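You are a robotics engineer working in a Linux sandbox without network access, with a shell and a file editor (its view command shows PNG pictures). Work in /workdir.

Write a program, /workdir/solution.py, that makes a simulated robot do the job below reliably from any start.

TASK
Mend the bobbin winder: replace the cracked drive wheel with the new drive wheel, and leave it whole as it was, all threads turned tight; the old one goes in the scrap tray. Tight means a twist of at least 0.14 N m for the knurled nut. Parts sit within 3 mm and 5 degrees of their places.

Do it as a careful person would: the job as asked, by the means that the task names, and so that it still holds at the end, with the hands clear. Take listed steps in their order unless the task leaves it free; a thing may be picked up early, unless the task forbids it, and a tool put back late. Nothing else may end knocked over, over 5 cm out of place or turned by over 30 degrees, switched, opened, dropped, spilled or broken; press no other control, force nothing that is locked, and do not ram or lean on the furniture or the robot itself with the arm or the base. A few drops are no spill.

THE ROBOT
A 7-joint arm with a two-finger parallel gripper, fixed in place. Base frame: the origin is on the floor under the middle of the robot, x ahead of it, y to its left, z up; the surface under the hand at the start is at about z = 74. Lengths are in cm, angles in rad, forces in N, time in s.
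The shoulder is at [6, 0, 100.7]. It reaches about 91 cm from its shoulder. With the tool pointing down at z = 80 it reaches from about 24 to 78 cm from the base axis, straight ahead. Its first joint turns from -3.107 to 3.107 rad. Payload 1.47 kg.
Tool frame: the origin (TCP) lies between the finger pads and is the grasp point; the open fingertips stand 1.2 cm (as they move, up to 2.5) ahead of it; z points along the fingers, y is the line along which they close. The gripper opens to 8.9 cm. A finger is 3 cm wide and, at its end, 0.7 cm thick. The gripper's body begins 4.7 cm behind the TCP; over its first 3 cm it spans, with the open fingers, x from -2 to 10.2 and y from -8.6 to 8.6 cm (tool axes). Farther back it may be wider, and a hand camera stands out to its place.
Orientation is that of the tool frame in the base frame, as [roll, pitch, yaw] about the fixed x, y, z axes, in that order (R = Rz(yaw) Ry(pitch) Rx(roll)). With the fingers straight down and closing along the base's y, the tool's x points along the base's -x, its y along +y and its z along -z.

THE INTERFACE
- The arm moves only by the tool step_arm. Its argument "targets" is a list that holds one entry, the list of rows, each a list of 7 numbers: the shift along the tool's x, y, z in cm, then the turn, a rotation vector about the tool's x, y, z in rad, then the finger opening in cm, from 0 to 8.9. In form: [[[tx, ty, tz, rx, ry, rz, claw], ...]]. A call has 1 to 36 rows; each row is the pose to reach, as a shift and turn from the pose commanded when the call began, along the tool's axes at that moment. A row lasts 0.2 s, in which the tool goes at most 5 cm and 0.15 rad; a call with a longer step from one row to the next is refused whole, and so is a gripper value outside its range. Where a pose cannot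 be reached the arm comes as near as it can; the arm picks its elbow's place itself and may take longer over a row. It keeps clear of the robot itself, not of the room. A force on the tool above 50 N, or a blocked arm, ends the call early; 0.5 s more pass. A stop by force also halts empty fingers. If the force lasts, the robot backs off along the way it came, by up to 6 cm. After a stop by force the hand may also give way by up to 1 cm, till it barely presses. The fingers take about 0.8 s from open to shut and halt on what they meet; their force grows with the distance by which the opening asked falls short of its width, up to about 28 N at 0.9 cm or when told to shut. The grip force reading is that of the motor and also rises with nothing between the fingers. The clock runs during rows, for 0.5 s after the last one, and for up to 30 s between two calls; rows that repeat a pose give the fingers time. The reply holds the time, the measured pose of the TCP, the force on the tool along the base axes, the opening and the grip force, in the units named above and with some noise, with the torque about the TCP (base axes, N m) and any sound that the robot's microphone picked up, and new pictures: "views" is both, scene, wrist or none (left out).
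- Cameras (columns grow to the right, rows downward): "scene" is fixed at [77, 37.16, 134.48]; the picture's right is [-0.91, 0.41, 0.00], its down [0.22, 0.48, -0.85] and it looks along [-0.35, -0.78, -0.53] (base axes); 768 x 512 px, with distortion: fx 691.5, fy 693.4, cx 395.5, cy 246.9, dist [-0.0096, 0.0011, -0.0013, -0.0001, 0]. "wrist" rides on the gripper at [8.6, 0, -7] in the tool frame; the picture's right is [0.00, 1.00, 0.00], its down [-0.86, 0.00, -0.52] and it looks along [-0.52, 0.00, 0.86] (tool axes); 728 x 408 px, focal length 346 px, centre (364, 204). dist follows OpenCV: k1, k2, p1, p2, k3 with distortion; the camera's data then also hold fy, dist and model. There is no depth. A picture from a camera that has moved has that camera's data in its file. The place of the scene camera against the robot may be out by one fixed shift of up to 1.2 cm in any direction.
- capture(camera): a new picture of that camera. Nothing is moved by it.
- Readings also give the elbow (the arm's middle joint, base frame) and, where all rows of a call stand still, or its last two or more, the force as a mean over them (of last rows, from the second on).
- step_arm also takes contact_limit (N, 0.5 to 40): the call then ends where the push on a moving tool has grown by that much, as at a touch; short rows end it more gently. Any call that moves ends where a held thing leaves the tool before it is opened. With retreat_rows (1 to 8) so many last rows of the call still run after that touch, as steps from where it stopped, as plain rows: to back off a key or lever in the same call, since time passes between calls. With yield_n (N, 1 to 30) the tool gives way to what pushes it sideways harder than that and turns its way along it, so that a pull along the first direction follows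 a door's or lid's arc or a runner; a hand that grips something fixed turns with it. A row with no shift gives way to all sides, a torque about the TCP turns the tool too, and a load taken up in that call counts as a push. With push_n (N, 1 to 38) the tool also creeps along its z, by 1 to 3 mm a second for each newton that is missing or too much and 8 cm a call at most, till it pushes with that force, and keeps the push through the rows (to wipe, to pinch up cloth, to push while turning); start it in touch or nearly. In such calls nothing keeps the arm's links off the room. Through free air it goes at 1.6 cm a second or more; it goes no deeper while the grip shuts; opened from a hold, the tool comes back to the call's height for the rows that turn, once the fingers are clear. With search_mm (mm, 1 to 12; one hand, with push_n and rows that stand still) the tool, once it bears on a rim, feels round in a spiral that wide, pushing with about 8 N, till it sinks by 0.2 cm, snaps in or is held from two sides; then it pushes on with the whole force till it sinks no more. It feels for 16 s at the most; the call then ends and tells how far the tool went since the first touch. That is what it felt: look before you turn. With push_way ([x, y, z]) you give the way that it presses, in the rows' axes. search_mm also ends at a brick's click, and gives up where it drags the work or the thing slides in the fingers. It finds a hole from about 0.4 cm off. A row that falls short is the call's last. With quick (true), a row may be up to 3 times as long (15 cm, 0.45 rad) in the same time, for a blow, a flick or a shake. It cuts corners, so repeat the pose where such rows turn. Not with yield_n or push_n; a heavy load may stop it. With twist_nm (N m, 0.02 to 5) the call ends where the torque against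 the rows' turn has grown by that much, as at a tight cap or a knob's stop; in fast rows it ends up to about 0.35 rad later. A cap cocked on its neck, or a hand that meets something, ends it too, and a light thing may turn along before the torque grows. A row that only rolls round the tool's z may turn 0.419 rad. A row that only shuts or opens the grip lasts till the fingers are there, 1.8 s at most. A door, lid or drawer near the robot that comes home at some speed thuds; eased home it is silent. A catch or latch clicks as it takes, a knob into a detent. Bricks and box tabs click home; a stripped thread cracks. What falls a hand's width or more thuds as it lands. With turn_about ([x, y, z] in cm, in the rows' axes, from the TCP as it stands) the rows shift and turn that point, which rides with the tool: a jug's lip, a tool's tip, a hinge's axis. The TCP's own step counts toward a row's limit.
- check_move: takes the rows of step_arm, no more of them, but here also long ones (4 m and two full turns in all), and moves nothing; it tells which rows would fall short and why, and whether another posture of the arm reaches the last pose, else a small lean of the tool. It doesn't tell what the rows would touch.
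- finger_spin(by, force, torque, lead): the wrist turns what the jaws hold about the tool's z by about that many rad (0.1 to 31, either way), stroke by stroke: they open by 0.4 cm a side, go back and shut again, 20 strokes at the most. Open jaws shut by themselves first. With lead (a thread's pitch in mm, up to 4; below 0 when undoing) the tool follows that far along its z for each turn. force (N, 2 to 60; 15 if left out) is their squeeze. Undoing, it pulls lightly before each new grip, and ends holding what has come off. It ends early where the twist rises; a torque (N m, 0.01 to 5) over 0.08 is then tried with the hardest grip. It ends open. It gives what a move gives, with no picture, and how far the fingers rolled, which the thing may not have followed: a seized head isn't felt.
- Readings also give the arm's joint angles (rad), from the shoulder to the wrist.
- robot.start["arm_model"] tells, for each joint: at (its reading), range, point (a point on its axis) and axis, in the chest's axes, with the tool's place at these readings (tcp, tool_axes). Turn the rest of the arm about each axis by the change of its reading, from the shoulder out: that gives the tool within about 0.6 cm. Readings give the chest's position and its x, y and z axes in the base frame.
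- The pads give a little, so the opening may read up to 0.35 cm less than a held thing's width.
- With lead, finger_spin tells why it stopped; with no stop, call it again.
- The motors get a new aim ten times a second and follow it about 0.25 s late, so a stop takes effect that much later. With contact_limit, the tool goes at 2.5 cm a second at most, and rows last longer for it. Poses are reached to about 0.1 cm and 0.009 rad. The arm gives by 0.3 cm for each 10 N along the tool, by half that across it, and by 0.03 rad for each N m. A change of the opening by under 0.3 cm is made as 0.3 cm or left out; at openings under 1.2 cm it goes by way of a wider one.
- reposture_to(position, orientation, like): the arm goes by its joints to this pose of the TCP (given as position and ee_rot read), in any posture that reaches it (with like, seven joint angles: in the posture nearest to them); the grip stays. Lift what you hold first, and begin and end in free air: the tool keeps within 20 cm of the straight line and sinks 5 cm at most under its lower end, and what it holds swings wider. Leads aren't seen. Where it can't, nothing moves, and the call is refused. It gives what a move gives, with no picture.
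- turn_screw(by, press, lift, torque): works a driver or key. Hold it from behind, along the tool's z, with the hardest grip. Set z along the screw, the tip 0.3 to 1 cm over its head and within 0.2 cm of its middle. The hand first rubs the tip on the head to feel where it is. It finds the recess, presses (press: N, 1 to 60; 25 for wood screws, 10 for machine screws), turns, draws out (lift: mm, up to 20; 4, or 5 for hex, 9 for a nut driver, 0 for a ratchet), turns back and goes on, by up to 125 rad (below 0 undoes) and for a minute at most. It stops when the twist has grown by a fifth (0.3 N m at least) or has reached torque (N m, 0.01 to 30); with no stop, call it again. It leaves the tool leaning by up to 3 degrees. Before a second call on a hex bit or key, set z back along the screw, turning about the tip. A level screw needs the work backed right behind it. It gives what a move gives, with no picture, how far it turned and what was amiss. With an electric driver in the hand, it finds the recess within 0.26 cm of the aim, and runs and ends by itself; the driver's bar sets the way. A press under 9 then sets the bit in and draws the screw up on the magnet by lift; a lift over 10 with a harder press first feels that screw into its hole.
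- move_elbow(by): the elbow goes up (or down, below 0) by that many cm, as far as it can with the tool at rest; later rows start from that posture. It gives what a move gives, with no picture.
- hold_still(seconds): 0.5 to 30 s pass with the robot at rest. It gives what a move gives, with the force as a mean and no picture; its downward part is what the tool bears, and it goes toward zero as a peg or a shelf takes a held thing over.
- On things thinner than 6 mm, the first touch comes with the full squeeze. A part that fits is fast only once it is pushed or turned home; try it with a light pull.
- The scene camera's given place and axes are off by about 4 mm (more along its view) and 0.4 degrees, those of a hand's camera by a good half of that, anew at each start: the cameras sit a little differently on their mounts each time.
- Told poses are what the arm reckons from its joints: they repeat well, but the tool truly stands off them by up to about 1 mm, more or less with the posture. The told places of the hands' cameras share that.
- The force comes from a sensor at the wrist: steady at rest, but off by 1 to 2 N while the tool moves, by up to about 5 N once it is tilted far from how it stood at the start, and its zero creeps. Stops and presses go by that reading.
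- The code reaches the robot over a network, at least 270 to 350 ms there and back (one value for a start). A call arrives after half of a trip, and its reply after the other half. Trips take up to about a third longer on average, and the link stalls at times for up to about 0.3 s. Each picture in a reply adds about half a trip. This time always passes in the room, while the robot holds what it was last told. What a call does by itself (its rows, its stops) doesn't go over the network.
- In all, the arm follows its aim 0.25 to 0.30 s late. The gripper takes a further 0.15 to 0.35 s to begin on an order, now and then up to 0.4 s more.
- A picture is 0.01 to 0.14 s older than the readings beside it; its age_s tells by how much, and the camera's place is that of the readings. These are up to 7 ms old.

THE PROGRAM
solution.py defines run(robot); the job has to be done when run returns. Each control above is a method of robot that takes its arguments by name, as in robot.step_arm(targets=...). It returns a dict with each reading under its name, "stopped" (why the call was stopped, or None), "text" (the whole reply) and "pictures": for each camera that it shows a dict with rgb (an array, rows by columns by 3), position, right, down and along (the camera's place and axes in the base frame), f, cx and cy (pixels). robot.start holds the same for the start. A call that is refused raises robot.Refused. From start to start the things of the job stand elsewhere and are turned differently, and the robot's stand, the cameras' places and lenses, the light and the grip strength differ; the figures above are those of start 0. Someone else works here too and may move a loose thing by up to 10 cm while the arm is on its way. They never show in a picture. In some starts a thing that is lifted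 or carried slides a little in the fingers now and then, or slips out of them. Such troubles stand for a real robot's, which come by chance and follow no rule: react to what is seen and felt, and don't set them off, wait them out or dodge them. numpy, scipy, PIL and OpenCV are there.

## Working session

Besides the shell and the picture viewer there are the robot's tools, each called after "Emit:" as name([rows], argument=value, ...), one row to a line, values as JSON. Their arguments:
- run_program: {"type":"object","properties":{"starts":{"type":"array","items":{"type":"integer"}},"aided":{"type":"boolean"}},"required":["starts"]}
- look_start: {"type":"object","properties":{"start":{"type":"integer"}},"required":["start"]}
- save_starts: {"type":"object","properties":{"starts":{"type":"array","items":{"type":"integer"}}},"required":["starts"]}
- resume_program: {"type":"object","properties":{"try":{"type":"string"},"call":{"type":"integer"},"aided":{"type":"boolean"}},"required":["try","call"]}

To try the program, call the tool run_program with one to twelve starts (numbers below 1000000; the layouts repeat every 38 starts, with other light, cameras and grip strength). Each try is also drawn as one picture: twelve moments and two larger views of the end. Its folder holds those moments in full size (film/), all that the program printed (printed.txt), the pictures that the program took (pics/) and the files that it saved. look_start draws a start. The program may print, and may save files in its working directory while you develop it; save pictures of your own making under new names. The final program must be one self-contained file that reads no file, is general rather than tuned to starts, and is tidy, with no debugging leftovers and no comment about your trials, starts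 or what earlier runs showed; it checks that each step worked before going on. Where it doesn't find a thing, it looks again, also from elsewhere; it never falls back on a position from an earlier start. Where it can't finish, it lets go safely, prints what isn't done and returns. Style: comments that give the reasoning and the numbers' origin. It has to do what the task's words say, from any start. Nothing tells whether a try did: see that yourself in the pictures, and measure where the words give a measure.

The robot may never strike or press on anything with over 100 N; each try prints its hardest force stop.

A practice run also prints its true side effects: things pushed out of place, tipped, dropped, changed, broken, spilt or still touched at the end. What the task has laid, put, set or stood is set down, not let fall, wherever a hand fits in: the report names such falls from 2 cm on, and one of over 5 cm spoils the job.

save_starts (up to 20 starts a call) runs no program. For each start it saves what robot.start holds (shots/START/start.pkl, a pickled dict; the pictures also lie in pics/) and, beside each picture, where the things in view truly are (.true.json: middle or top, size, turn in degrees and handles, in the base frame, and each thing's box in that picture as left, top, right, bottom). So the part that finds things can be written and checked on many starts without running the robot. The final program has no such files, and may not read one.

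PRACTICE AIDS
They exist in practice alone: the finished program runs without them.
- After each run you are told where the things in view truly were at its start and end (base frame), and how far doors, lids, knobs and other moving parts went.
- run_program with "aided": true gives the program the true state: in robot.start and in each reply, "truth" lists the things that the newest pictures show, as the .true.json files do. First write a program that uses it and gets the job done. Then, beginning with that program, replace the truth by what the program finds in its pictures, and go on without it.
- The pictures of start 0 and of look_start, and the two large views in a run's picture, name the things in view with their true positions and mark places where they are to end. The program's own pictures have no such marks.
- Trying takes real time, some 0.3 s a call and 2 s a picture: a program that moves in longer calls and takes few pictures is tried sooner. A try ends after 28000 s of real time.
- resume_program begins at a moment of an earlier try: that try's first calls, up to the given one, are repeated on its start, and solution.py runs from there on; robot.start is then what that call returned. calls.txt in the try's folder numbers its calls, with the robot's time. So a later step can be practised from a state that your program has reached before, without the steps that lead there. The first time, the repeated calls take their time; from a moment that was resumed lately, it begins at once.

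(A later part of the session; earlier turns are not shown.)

View /tmp/sheet_scene_a.png

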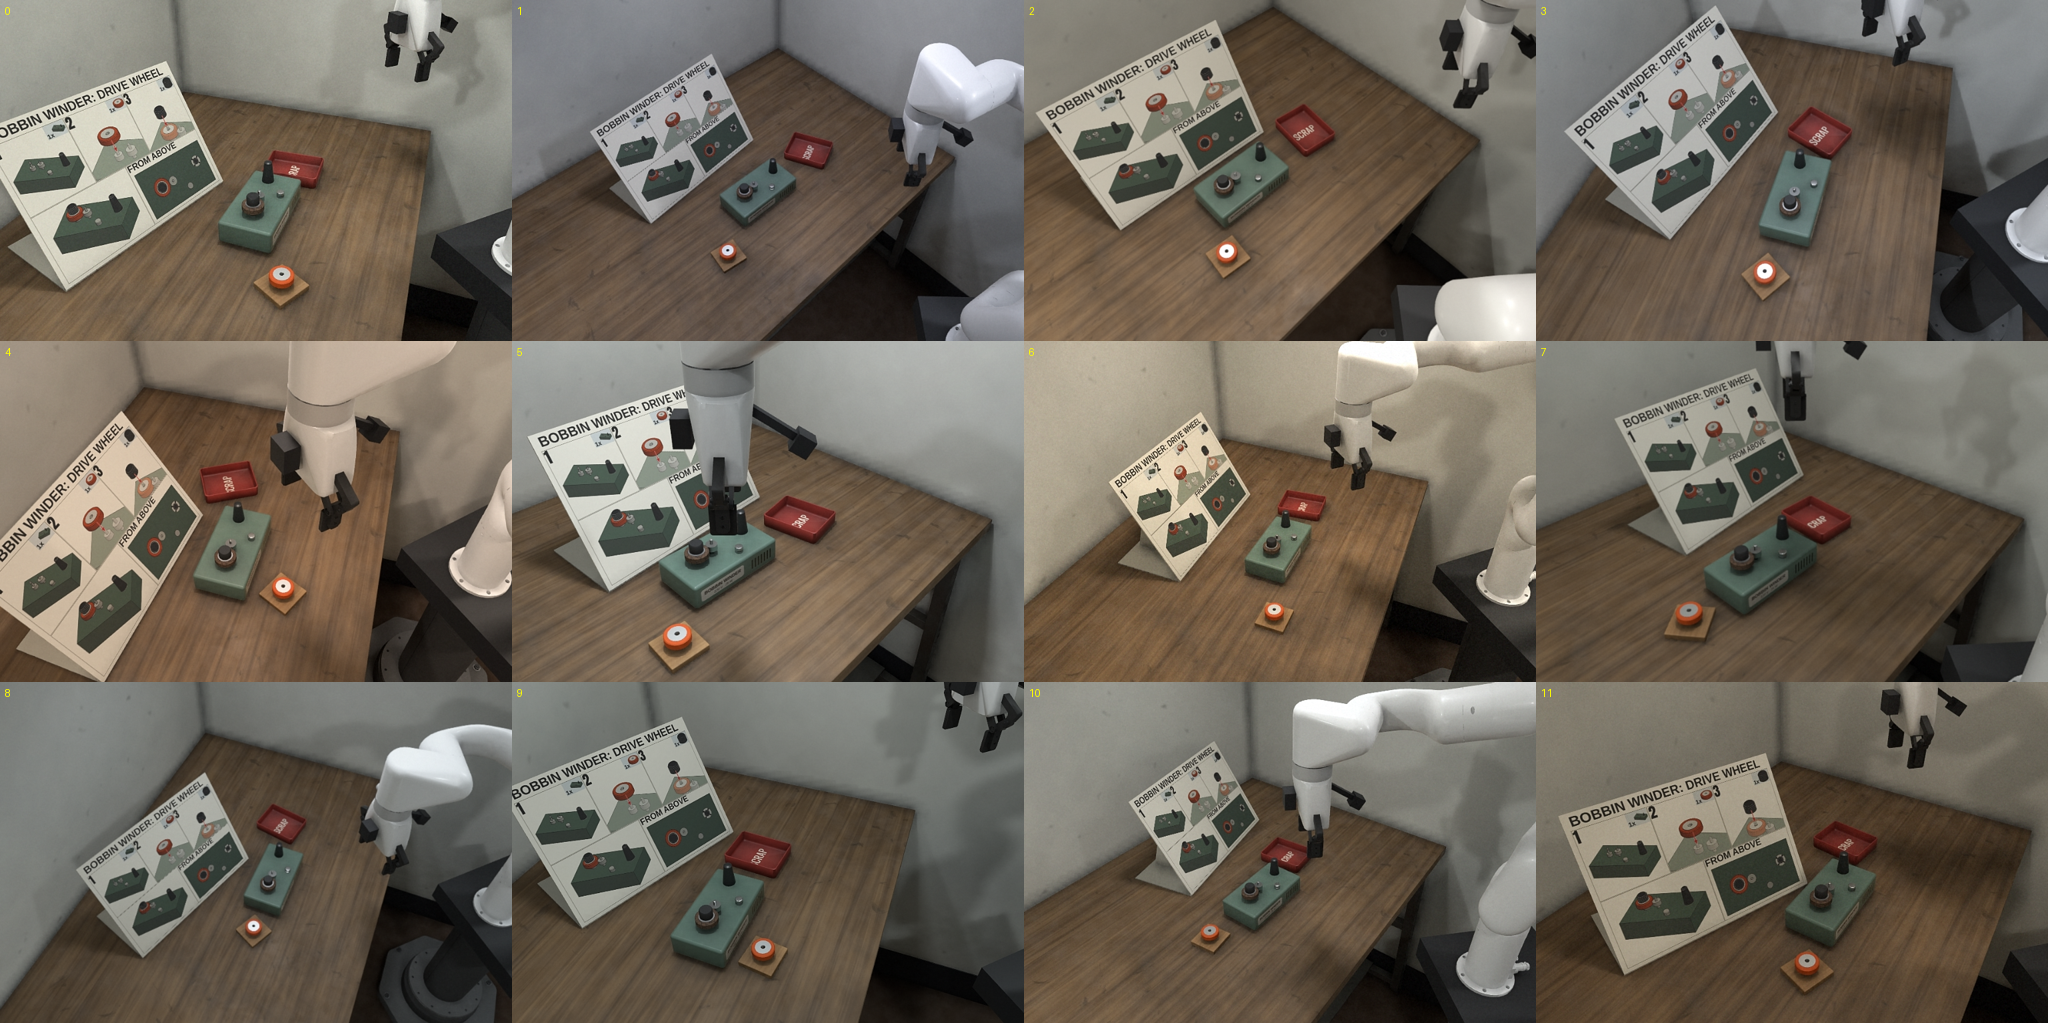

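View /tmp/sheet_scene_b.png

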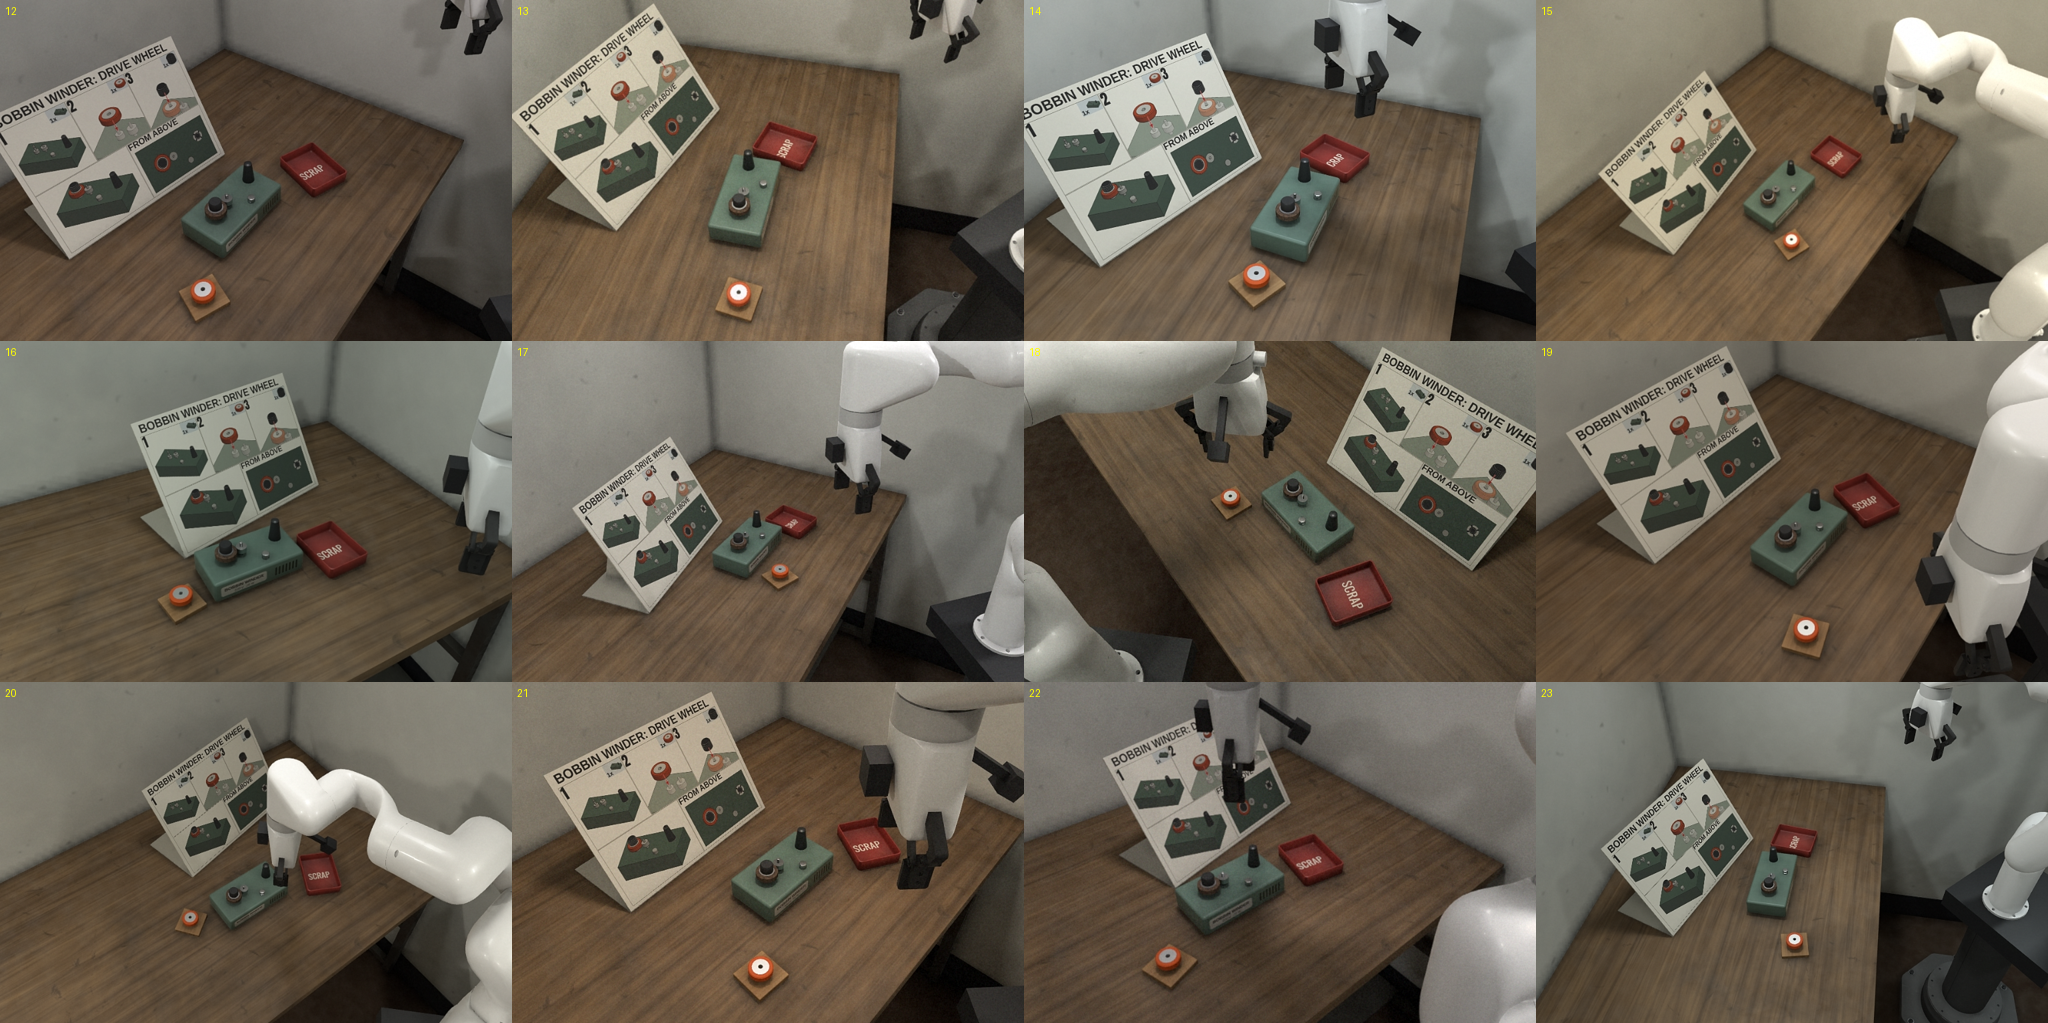

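View /tmp/sheet_scene_c.png

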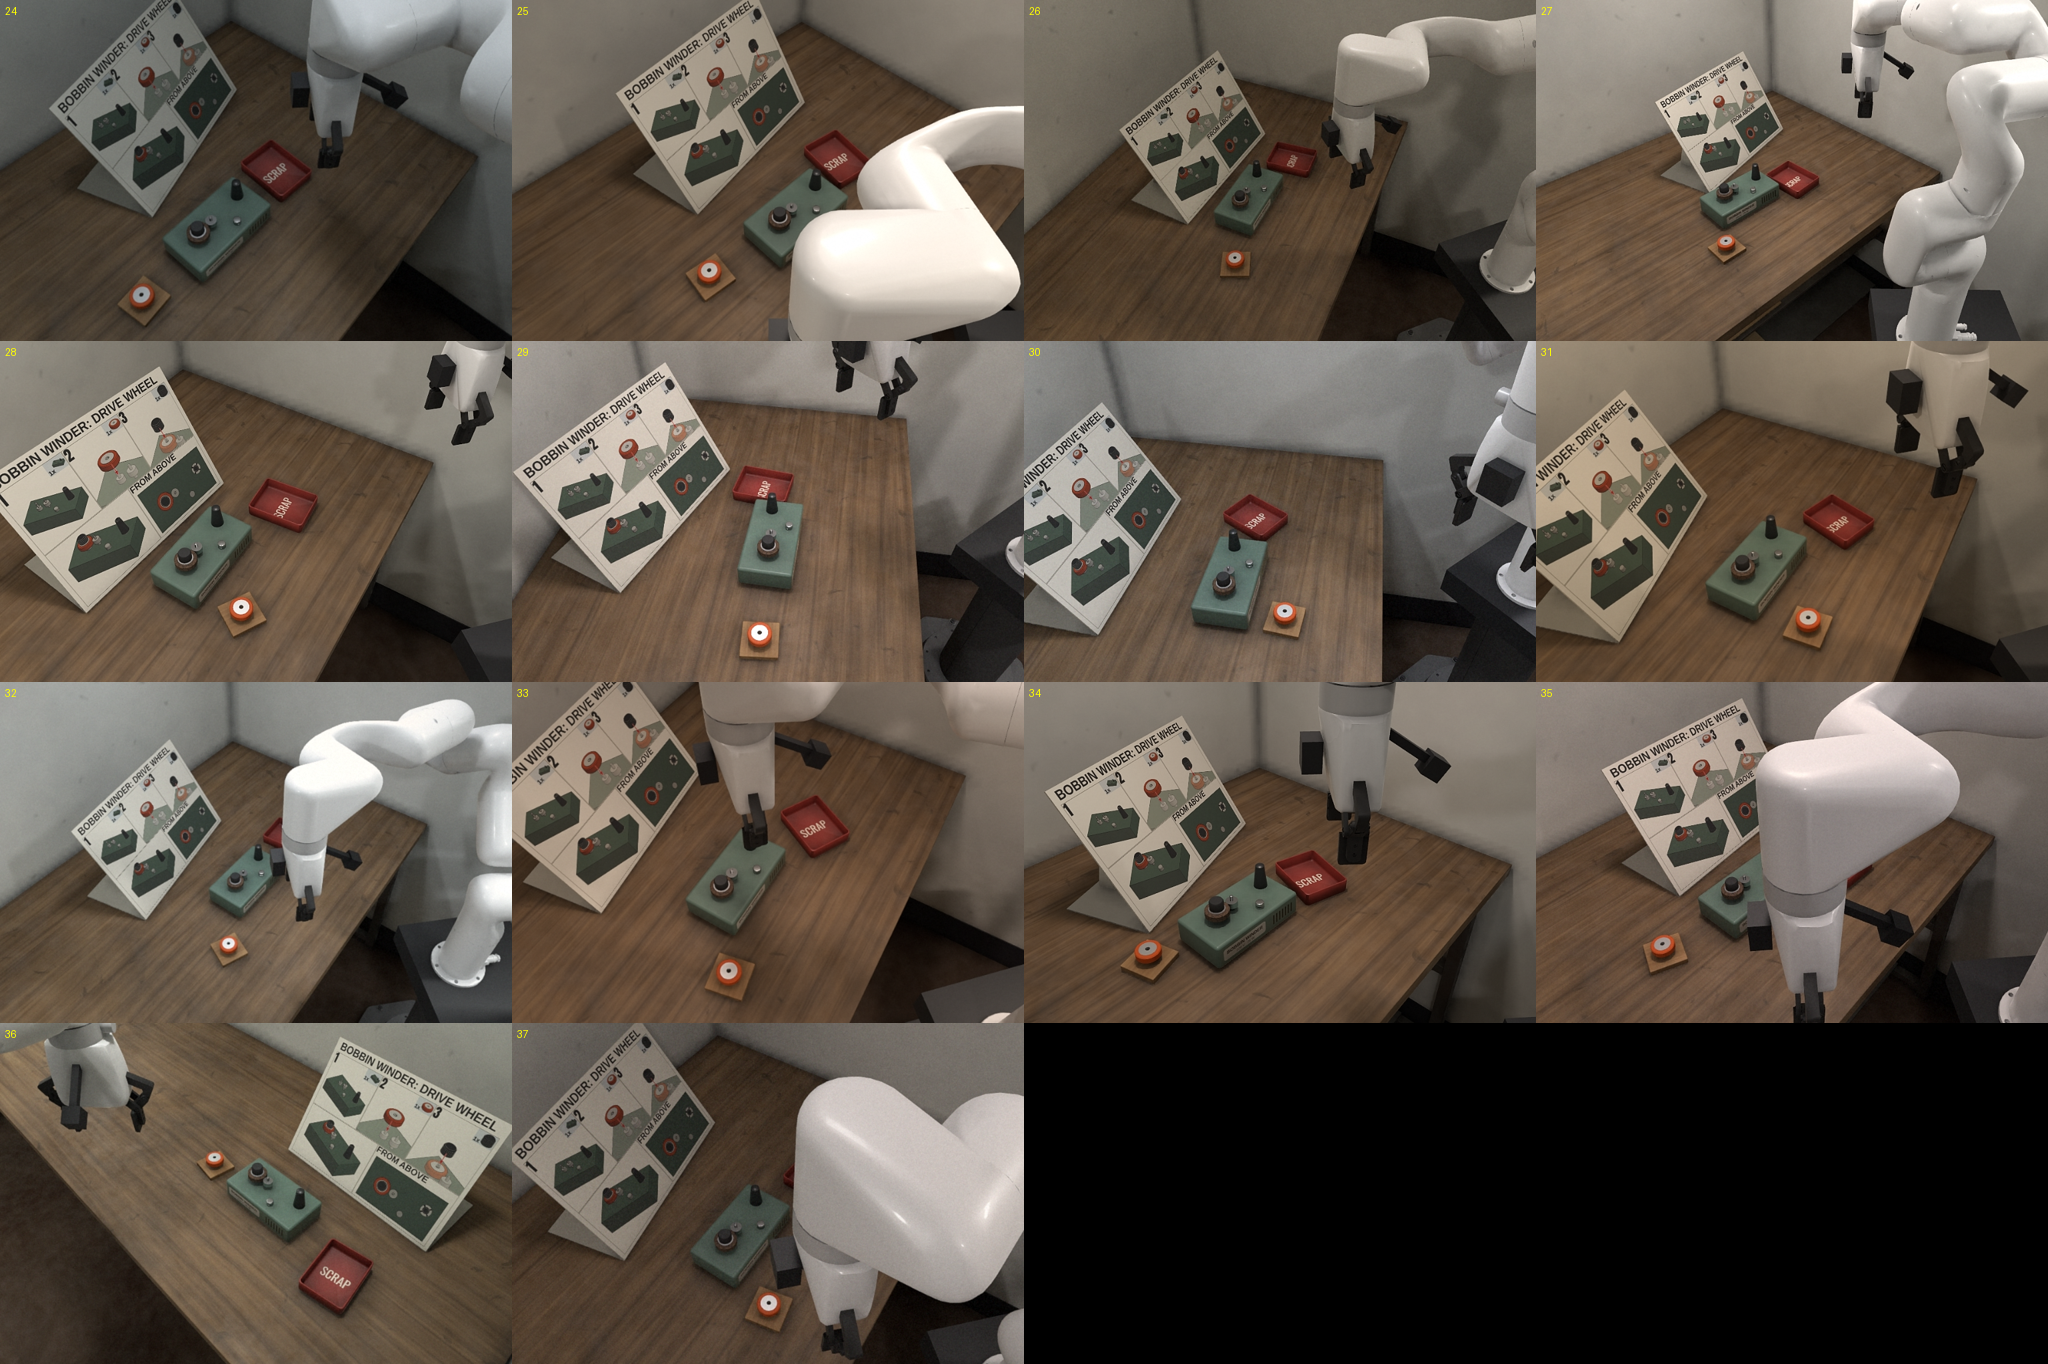

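View /tmp/sheet_wrist_c.png

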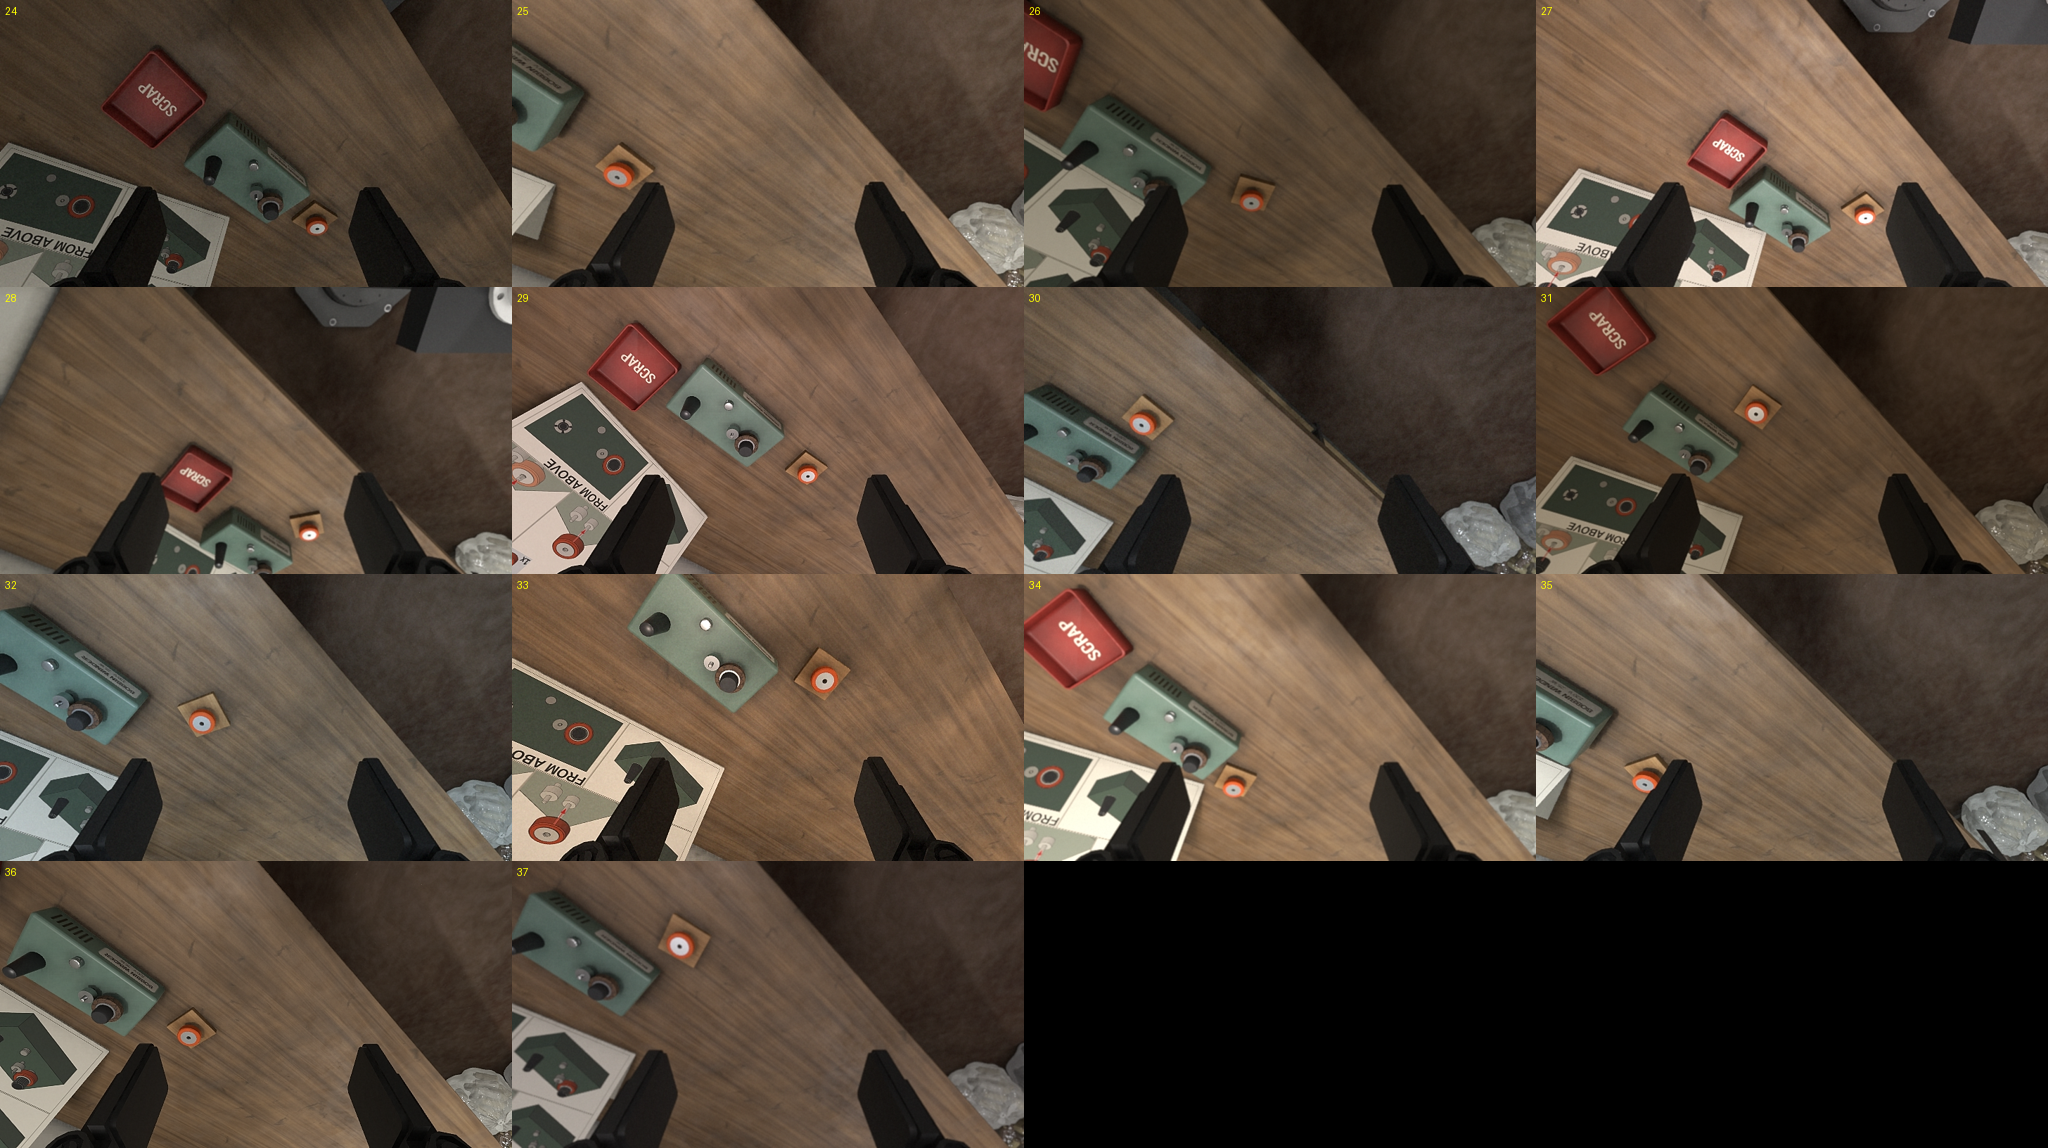

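```bash
cd /workdir; cat > dev/base.py <<'E'
import numpy as np, pickle
from scipy.spatial.transform import Rotation as Rot

def down(yaw):
    """tool pointing down, tool x at heading yaw (rad)"""
    c,s=np.cos(yaw),np.sin(yaw)
    return np.array([[c,s,0],[s,-c,0],[0,0,-1.]])
class Arm:
    def __init__(s,robot):
        s.r=robot; s.take(robot.start); s.claw=8.9; s.n=0; s.log=[]
    def take(s,rep):
        s.last=rep
        if 'position' in rep:
            s.p=np.array(rep['position'],float); s.R=Rot.from_euler('xyz',rep['ee_rot']).as_matrix()
        return rep
    def show(s,tag,rep=None):
        rep=rep or s.last
        print('##',tag,'|',rep['text'].replace('\n',' | ').split('| joint angles')[0], '| J',rep.get('joint angles'),'| STOP',rep['stopped'])
        extra=[l for l in rep['text'].split('\n') if not l.startswith(('time','position','ee_rot','contact_force','ft_torque','grip_width','finger_force','joint angles','elbow','chest'))]
        if extra: print('     ',extra)
    def move(s,p,R=None,claw=None,step=3.0,astep=0.13,views=None,hold=0,**kw):
        R=s.R if R is None else R
        if claw is not None: s.claw=claw
        while True:
            d=s.R.T@(np.asarray(p,float)-s.p); w=Rot.from_matrix(s.R.T@R).as_rotvec()
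            n=max(1,int(np.ceil(max(np.linalg.norm(d)/step,np.linalg.norm(w)/astep))))
            m=min(n,36-hold)
            rows=[[*(d*k/n),*(w*k/n),s.claw] for k in range(1,m+1)]
            rows+= [rows[-1]]*hold
            a=dict(kw)
            if views and m==n: a['views']=views
            rep=s.take(s.r.step_arm(targets=[[list(map(float,r)) for r in rows]],**a))
            if m==n or rep['stopped']: return rep
    def grip(s,w,**kw):
        s.claw=w
        return s.take(s.r.step_arm(targets=[[[0,0,0,0,0,0,w]]*2],**kw))
    def snap(s,tag,cam='wrist'):
        rep=s.r.capture(camera=cam)
        pic=rep['pictures'][cam]
        pickle.dump(dict(pic=pic,p=s.p,R=s.R,truth=rep.get('truth'),rep={k:v for k,v in rep.items() if k!='pictures'}),open(f'snap_{s.n:02d}_{tag}.pkl','wb')); s.n+=1
        return rep
def truth(rep):
    t=rep['truth']
    if isinstance(t,dict): t=t.get('things',t)
    return {x['name']:x for x in t}
E
cat > dev/e1.py <<'E'
def run(robot):
    a=Arm(robot)
    print(robot.start['truth'])
    T=truth(robot.start)
    nut=np.array(T['knurled nut']['centre']); nw=np.array(T['new drive wheel']['centre'])
    a.move([a.p[0],a.p[1],106]); a.show('up')
    y0=np.radians(135)
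    a.move([nut[0]-3,nut[1]-3,106],down(y0)); a.show('over'); r=a.snap('over'); print(r['text']); print(r.keys())
    a.move([nut[0],nut[1],92],down(y0)); a.show('n'); a.snap('n92')
    a.move([nut[0],nut[1],92],down(y0)); a.show('n again')
    a.move([nut[0],nut[1],92],down(y0)); a.show('n again')
    a.move([nut[0],nut[1],87],down(y0)); a.show('n'); a.snap('n87')
    for dy in (-90,-45,45,90):
        a.move([nut[0],nut[1],87],down(y0+np.radians(dy))); a.show('n%d'%dy); a.snap('n87_%d'%dy)
    a.move([nut[0],nut[1],92],down(y0)); 
    a.move([nw[0],nw[1],92],down(y0)); a.show('w'); a.snap('w92')
    a.move([nw[0],nw[1],81],down(y0)); a.show('w'); a.snap('w81')
    a.move([nw[0]+5,nw[1]-5,86],down(y0)); a.show('w'); a.snap('w86')
    a.move([nut[0],nut[1],92],down(y0)); 
    a.move([nut[0],nut[1],88],down(y0),claw=3.6); a.show('ready'); a.snap('ready')
E
cat dev/base.py dev/e1.py > solution.py
python3 - <<'E'
import json
for i in range(38):
    T={}
    for c in ('scene','wrist'):
        for x in json.load(open(f'/workdir/shots/{i}/pics/000_{c}.true.json'))['things']: T[x['name']]=x
    n=T['knurled nut']['centre']
    import numpy as np
    u=np.array([-1,-1])/2**.5; v=np.array([1,-1])/2**.5
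    def rel(k):
        if k not in T: return None
        d=np.array(T[k]['centre'][:2])-n[:2]
        return (round(float(d@u),1),round(float(d@v),1),T[k]['yaw'])
    print(i,'new',rel('new drive wheel'),'tray',rel('scrap tray'),'leaf',rel('leaflet'),[k for k in T if k not in('new drive wheel','scrap tray','leaflet','knurled nut','cracked drive wheel','winder scrap','bobbin winder','peg block')])
E
```

```text
0 new (-12.0, -10.0, -73.0) tray (23.8, -0.9, -132.0) leaf None []
1 new (-13.9, -9.1, -53.0) tray None leaf None []
2 new (-8.7, -11.1, -50.0) tray (27.6, 2.1, -141.0) leaf None []
3 new (-13.3, 1.3, -78.0) tray (24.7, -0.3, -157.0) leaf None []
4 new (-1.2, -12.4, -70.0) tray None leaf None []
5 new (-12.0, -9.8, -48.0) tray None leaf (6.8, 20.8, -130.0) []
6 new (-15.8, -7.9, -43.0) tray (27.3, 2.4, -129.0) leaf None []
7 new (-12.2, -0.0, -9.0) tray (25.3, 3.7, -138.0) leaf (18.5, 27.9, -129.0) []
8 new (-11.7, -0.6, -71.0) tray None leaf None []
9 new (0.1, -11.2, -51.0) tray None leaf None []
10 new (-13.5, 1.8, -38.0) tray None leaf None []
11 new (-12.4, -4.3, -64.0) tray (26.4, 7.8, -141.0) leaf None []
12 new (-13.4, -8.3, -66.0) tray (26.2, -6.4, -154.0) leaf None []
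13 new (-16.4, -4.1, -50.0) tray (23.1, -4.8, -147.0) leaf None []
14 new (-12.5, 0.5, -71.0) tray (25.9, -1.0, -152.0) leaf (3.5, 30.4, -153.0) []
15 new (-5.1, -11.9, -63.0) tray (27.2, -4.3, -138.0) leaf None []
16 new (-10.7, -2.5, -35.0) tray (23.0, -4.2, -133.0) leaf None []
17 new (-0.8, -12.9, -68.0) tray None leaf None []
18 new (-9.3, -10.8, -46.0) tray (25.0, -4.1, -153.0) leaf None []
19 new (-12.1, -13.6, -26.0) tray None leaf None []
20 new (-12.4, 3.3, -7.0) tray (26.3, -5.9, -163.0) leaf None []
21 new (-14.5, -12.1, -48.0) tray None leaf None []
22 new (-13.6, -7.5, -27.0) tray (25.2, -2.1, -146.0) leaf (15.6, 24.5, -122.0) []
23 new (-13.4, -9.5, -32.0) tray None leaf None []
24 new (-14.5, 0.2, -38.0) tray (24.2, 1.3, -139.0) leaf None []
25 new (-15.7, 2.8, -51.0) tray None leaf None []
26 new (-14.2, -6.0, -21.0) tray None leaf None []
27 new (-8.7, -12.0, -46.0) tray (22.3, -3.0, -130.0) leaf None []
28 new (-1.3, -13.3, -75.0) tray (26.2, -6.5, -130.0) leaf None []
29 new (-16.8, -1.3, -39.0) tray (22.5, 5.1, -141.0) leaf None []
30 new (-1.5, -12.1, -49.0) tray None leaf None []
31 new (-1.6, -14.4, -38.0) tray None leaf None []
32 new (-14.1, -8.9, -68.0) tray None leaf None []
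33 new (-11.9, -9.1, -33.0) tray (25.7, -6.4, -163.0) leaf None []
34 new (-11.5, 4.7, -29.0) tray (24.2, -1.1, -152.0) leaf None []
35 new (-16.0, 2.4, -69.0) tray None leaf None []
36 new (-13.8, -1.5, -54.0) tray None leaf None []
37 new (-4.8, -13.2, -34.0) tray None leaf None []
```

Emit:
run_program(starts=[0], aided=true)

```text
start 0: the program ran to its end; ended at 37 s after 27 calls; force stops 0; side effects: none; picture: runs/003_start0/film.png
truly, at the start (base frame, cm): new drive wheel middle [51.3, -13.1, 76.8], turned -73.0 degrees; knurled nut middle [49.9, -28.6, 82.5], turned -135.0 degrees; cracked drive wheel middle [49.9, -28.6, 80.9], turned -135.0 degrees; winder scrap top [32.4, -44.8, 74.4], turned -132.0 degrees; scrap tray middle [32.4, -44.8, 75.5], turned -132.0 degrees; bobbin winder middle [46.3, -32.2, 79.0], turned -135.0 degrees
truly, at the end (base frame, cm): new drive wheel middle [51.3, -13.1, 76.8], turned -73.0 degrees; knurled nut middle [49.9, -28.6, 82.5], turned -135.0 degrees; cracked drive wheel middle [49.9, -28.6, 80.9], turned -135.0 degrees; winder scrap top [32.4, -44.8, 74.4], turned -132.0 degrees; bobbin winder middle [46.3, -32.2, 79.0], turned -135.0 degrees; peg block middle [51.3, -13.1, 75.3], turned -163.0 degrees; scrap tray middle [32.4, -44.8, 75.5], turned -132.0 degrees; leaflet middle [72.1, -46.2, 87.3], turned -150.0 degrees
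 "joints allow a turn about the tool's z of: [0.0, -6.109]"]
## n-45 | time: 15.6 | position: [49.94, -28.55, 86.96] | ee_rot: [3.14, 0.0, 1.85] | contact_force: [0.1, -0.2, 0.2] | ft_torque: [0.04, 0.03, 0.01] | grip_width: 8.87 | finger_force: 0.0  | J [-2.67, -1.653, 1.236, 1.854, 1.559, 1.915, 3.063] | STOP None
      ['out of reach, approached as far as the arm can: row 1 (row 1: joint 7 at its end (1 is at the shoulder); short by 0.0 cm and 0.087 rad)', "joints allow a turn about the tool's z of: [0.0, -6.109]"]
## n45 | time: 19.0 | position: [49.9, -28.66, 87.07] | ee_rot: [3.138, -0.002, -3.134] | contact_force: [0.0, 0.1, 0.1] | ft_torque: [-0.02, 0.0, 0.0] | grip_width: 8.87 | finger_force: 0.1  | J [-2.674, -1.646, 1.237, 1.848, 1.552, 1.915, 1.765] | STOP None
      ["joints allow a turn about the tool's z of: [1.222, -4.712]"]
## n90 | time: 21.7 | position: [49.94, -28.58, 87.0] | ee_rot: [3.14, -0.001, -2.363] | contact_force: [0.0, -0.3, 0.4] | ft_torque: [0.05, -0.01, -0.01] | grip_width: 8.87 | finger_force: 0.0  | J [-2.669, -1.644, 1.243, 1.85, 1.55, 1.908, 0.993] | STOP None
      ["joints allow a turn about the tool's z of: [1.92, -4.014]"]
## w | time: 27.8 | position: [51.24, -13.03, 92.05] | ee_rot: [-3.14, 0.002, 2.359] | contact_force: [-0.1, -0.4, 0.1] | ft_torque: [0.06, -0.02, 0.0] | grip_width: 8.87 | finger_force: 0.0  | J [-2.321, -1.686, 1.079, 1.991, 1.473, 2.063, 2.758] | STOP None
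      ["joints allow a turn about the tool's z of: [0.175, -5.934]"]
## w | time: 29.9 | position: [51.35, -13.08, 80.9] | ee_rot: [3.138, 0.002, 2.351] | contact_force: [-0.1, 0.0, -0.6] | ft_torque: [0.0, -0.01, -0.01] | grip_width: 8.87 | finger_force: 0.0  | J [-2.185, -1.693, 1.384, 2.108, 1.585, 1.792, 2.794] | STOP None
      ["joints allow a turn about the tool's z of: [0.175, -5.76]"]
## w | time: 31.9 | position: [56.38, -18.11, 86.11] | ee_rot: [-3.138, -0.007, 2.359] | contact_force: [-0.1, -0.2, 0.1] | ft_torque: [0.02, -0.03, 0.0] | grip_width: 8.87 | finger_force: 0.1  | J [-2.445, -1.587, 1.306, 1.808, 1.518, 1.838, 2.806] | STOP None
      ["joints allow a turn about the tool's z of: [0.175, -6.283]"]
## ready | time: 36.1 | position: [49.91, -28.65, 88.04] | ee_rot: [3.14, 0.002, 2.351] | contact_force: [0.0, -0.4, 0.1] | ft_torque: [0.06, -0.01, 0.01] | grip_width: 3.6 | finger_force: 0.1  | J [-2.644, -1.529, 1.299, 1.845, 1.457, 1.82, 2.566] | STOP None
      ["joints allow a turn about the tool's z of: [0.349, -6.109]"]
```

```bash
cd /workdir; ls runs/003_start0 runs/003_start0/*/ ; head -c 5000 runs/003_start0/printed.txt; cat runs/003_start0/calls.txt | head -10
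```

```text
runs/003_start0:
calls.txt
film
film.png
pics
printed.txt
snap_00_over.pkl
snap_01_n92.pkl
snap_02_n87.pkl
snap_03_n87_-90.pkl
snap_04_n87_-45.pkl
snap_05_n87_45.pkl
snap_06_n87_90.pkl
snap_07_w92.pkl
snap_08_w81.pkl
snap_09_w86.pkl
snap_10_ready.pkl
solution.py

runs/003_start0/film/:
00_0s.png
01_5s.png
02_5s.png
03_10s.png
04_16s.png
05_16s.png
06_22s.png
07_22s.png
08_28s.png
09_34s.png
10_34s.png
11_37s.png

runs/003_start0/pics/:
000_scene.json
000_scene.png
000_wrist.json
000_wrist.png
004_wrist.json
004_wrist.png
006_wrist.json
006_wrist.png
011_wrist.json
011_wrist.png
013_wrist.json
013_wrist.png
016_wrist.json
016_wrist.png
018_wrist.json
018_wrist.png
021_wrist.json
021_wrist.png
025_wrist.json
025_wrist.png
027_wrist.json
027_wrist.png
029_wrist.json
029_wrist.png
033_wrist.json
033_wrist.png
[{'name': 'new drive wheel', 'centre': [51.3, -13.1, 76.8], 'size': [4.4, 4.4, 1.4], 'yaw': -73.0, 'tilt': 0, 'foot_top_z': [76.1, 77.5]}, {'name': 'knurled nut', 'centre': [49.9, -28.6, 82.5], 'size': [2.6, 2.5, 1.8], 'yaw': -135.0, 'tilt': 0, 'foot_top_z': [81.6, 83.4]}, {'name': 'cracked drive wheel', 'centre': [49.9, -28.6, 80.9], 'size': [4.4, 4.4, 1.4], 'yaw': -135.0, 'tilt': 0, 'foot_top_z': [80.2, 81.6]}, {'name': 'winder scrap', 'top': [32.4, -44.8, 74.4], 'size': [9.4, 12.4], 'yaw': -132.0}, {'name': 'scrap tray', 'centre': [32.4, -44.8, 75.5], 'size': [10.0, 13.0, 3.0], 'yaw': -132.0, 'tilt': 0, 'foot_top_z': [74.0, 77.0]}, {'name': 'bobbin winder', 'centre': [46.3, -32.2, 79.0], 'size': [20.0, 11.0, 10.0], 'yaw': -135.0, 'tilt': 0, 'foot_top_z': [74.0, 84.0]}]
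## up | time: 1.1 | position: [11.34, -35.22, 105.98] | ee_rot: [3.142, 0.0, -3.14] | contact_force: [-0.1, -0.4, -0.3] | ft_torque: [0.08, -0.02, 0.0] | grip_width: 8.87 | finger_force: 0.0  | J [-1.419, -0.419, 0.0, 2.182, 0.0, 1.379, 1.721] | STOP None
      ["joints allow a turn about the tool's z of: [1.396, -6.109]"]
## over | time: 5.3 | position: [46.93, -31.63, 105.96] | ee_rot: [-3.141, -0.003, 2.349] | contact_force: [-0.2, -0.8, -0.1] | ft_torque: [0.1, -0.02, 0.01] | grip_width: 8.87 | finger_force: 0.1  | J [-2.674, -0.757, 1.468, 1.56, 0.754, 1.653, 2.763] | STOP None
      ["joints allow a turn about the tool's z of: [0.349, -6.109]"]
taken
dict_keys(['stopped', 'text', 'taken', 'truth', 'pictures'])
## n | time: 7.7 | position: [49.9, -28.59, 92.01] | ee_rot: [3.14, -0.002, 2.36] | contact_force: [0.1, 0.0, -0.2] | ft_torque: [0.0, 0.01, 0.0] | grip_width: 8.87 | finger_force: 0.0  | J [-2.573, -0.904, 1.611, 1.833, 0.927, 1.381, 2.737] | STOP None
      ["joints allow a turn about the tool's z of: [0.349, -6.109]"]
## n again | time: 9.3 | position: [49.9, -28.57, 92.03] | ee_rot: [3.14, -0.002, 2.361] | contact_force: [0.0, -0.1, 0.0] | ft_torque: [0.02, 0.0, 0.01] | grip_width: 8.87 | finger_force: 0.1  | J [-2.571, -0.902, 1.609, 1.833, 0.927, 1.381, 2.737] | STOP None
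      ["joints allow a turn about the tool's z of: [0.349, -6.109]"]
## n again | time: 10.4 | position: [49.86, -28.62, 92.02] | ee_rot: [-3.138, 0.01, 2.351] | contact_force: [0.1, -0.1, -0.1] | ft_torque: [0.02, 0.01, 0.0] | grip_width: 8.87 | finger_force: 0.1  | J [-2.56, -0.908, 1.602, 1.845, 0.932, 1.368, 2.744] | STOP None
      ["joints allow a turn about the tool's z of: [0.349, -6.109]"]
## n | time: 11.7 | position: [49.87, -28.63, 86.95] | ee_rot: [-3.141, -0.003, 2.361] | contact_force: [-0.2, -0.2, -0.2] | ft_torque: [0.01, -0.03, -0.01] | grip_width: 8.87 | finger_force: 0.0  | J [-2.595, -0.955, 1.695, 1.888, 1.0, 1.295, 2.704] | STOP None
      ["joints allow a turn about the tool's z of: [0.349, -6.109]"]
## n-90 | time: 14.1 | position: [49.93, -28.57, 86.96] | ee_rot: [3.141, 0.003, 1.848] | contact_force: [0.4, -0.3, -0.3] | ft_torque: [0.05, 0.05, 0.01] | grip_width: 8.87 | finger_force: 0.1  | J [-2.67, -1.655, 1.236, 1.855, 1.56, 1.915, 3.065] | STOP None
      ['out of reach, approached as far as the arm can: row 5 (row 5: joint 7 at its end (1 is at the shoulder); short by 0.0 cm and 0.105 rad)', "joints allow a turn about the tool's z of: [0.0, -6.109]"]
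## n-45 | time: 15.6 | position: [49.94, -28.55, 86.96] | ee_rot: [3.14, 0.0, 1.85] | contact_force: [0.1, -0.2, 0.2] | ft_torque: [0.04, 0.03, 0.01] | grip_width: 8.87 | finger_force: 0.0  | J [-2.67, -1.653, 1.236, 1.854, 1.559, 1.915, 3.063] | STOP None
      ['out of reach, approached as far as the arm can: row 1 (row 1: joint 7 at its end (1 is at the shoulder); short by 0.0 cm and 0.087 rad)', "joints allow a turn about the tool's z of: [0.0, -6.109]"]
## n45 | time: 19.0 | position: [49.9, -28.66, 87.07] | ee_rot: [3.138, -0.002, -3.134] | contact_force: [0.0, 0.1, 0.1] | ft_torque: [-0.02, 0.0, 0.0] | grip_width: 8.87 | finger_force: 0.1  | J [-2.674, -1.646, 1.237, 1.848, 1.552, 1.915, 1.765] | STOP None
      ["joints allow a turn about the tool's z of: [1.222, -4.712]"]
## n90 | time: 21.7 | position: [49.94, -28.58, 87.0] | ee_rot: [3.14, -0.001, -2.363] | contact_force: [0.0, -0.3, 0.4] | ft_torque: [0.05, -0.01, -0.01] | grip_width: 8.87 | finger_force: 0.0  | J [-2.669, -1.644, 1.243, 1.85, 1.55, 1.908, 0.993] | STOP None
      ["joints allow a turn about the tool's z of: [1.92, -4.014]"]
## w | time: 27.8 | position: [51.24, -13.03, 92.05] | ee_rot: [-3.14, 0.002, 2.359] | contact_force: [-0.1, -0.4, 0.1] | ft_torque: [0.06, -0.02, 0.0] | grip_width: 8.87 | finger_force: 0.0  | J [-2.321, -1.686, 1.079, 1.991, 1.473, 2.063, 2.758] | STOP None
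      ["joints allow a turn about the tool's z of: [0.175, -5.934]"]
## w | time: 29.9 | position: [51.35, -13.08, 80.9] | ee_rot: [3.138, 0.002, 2.351] | contact_force: [-0.1, 0.0, -0.6] | ft_torque: [0.0, -0.01, -0.01] | grip_width: 8.87 | finger_force: 0.0  | J [-2.185, -1.693, 1.384, 2.108, 1.585, 1.792, 2.794] | STOP 1 1.1 s step_arm
2 5.3 s step_arm
3 5.7 s capture
4 7.7 s step_arm
5 8.1 s capture
6 9.3 s step_arm
7 10.4 s step_arm
8 11.7 s step_arm
9 12.0 s capture
10 14.1 s step_arm
```

View /workdir/runs/003_start0/film.png

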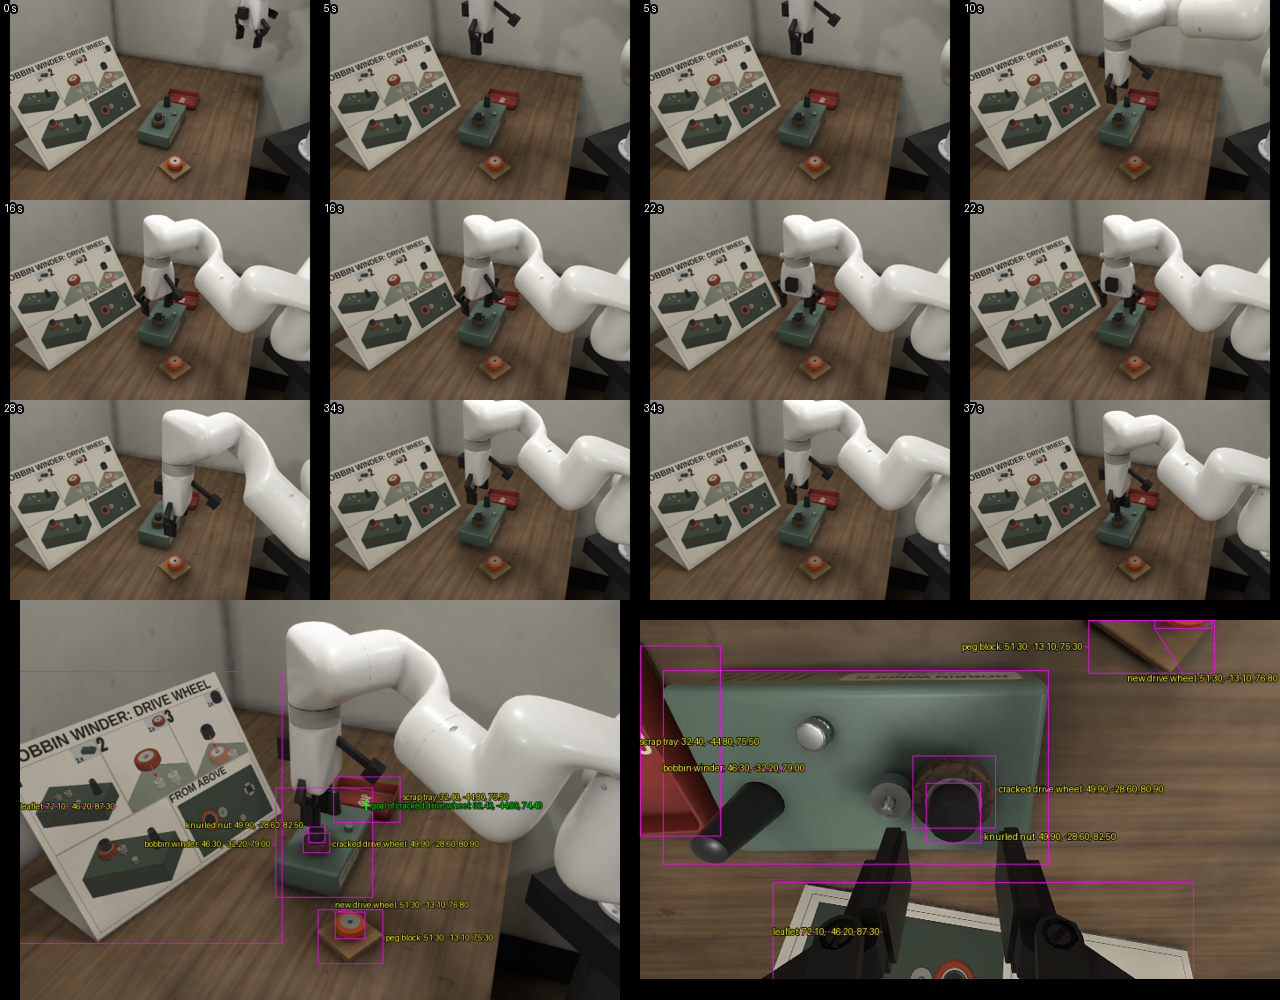

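```bash
cd /workdir; cat > dev/mont.py <<'E'
import sys,pickle,numpy as np
from PIL import Image,ImageDraw
def load(f):
    if f.endswith('.pkl'): return Image.fromarray(pickle.load(open(f,'rb'))['pic']['rgb'])
    return Image.open(f).convert('RGB')
out=sys.argv[1]; cols=int(sys.argv[2]); sc=float(sys.argv[3]); 
crop=None; fs=sys.argv[4:]
if ',' in fs[0]: crop=tuple(map(int,fs[0].split(','))); fs=fs[1:]
ims=[]
for f in fs:
    im=load(f)
    if crop: im=im.crop(crop)
    im=im.resize((int(im.width*sc),int(im.height*sc)),Image.LANCZOS)
    ImageDraw.Draw(im).text((4,4),f[-28:],fill=(255,255,0)); ims.append(im)
w=max(i.width for i in ims);h=max(i.height for i in ims)
S=Image.new('RGB',(w*cols,h*((len(ims)+cols-1)//cols)))
for k,im in enumerate(ims): S.paste(im,(w*(k%cols),h*(k//cols)))
S.save(out)
E
R=runs/003_start0; python3 dev/mont.py /tmp/a.png 2 1.3 $R/snap_00* $R/snap_01* $R/snap_02* $R/snap_06* $R/snap_08* $R/snap_09*
```

```text
(no output)
```

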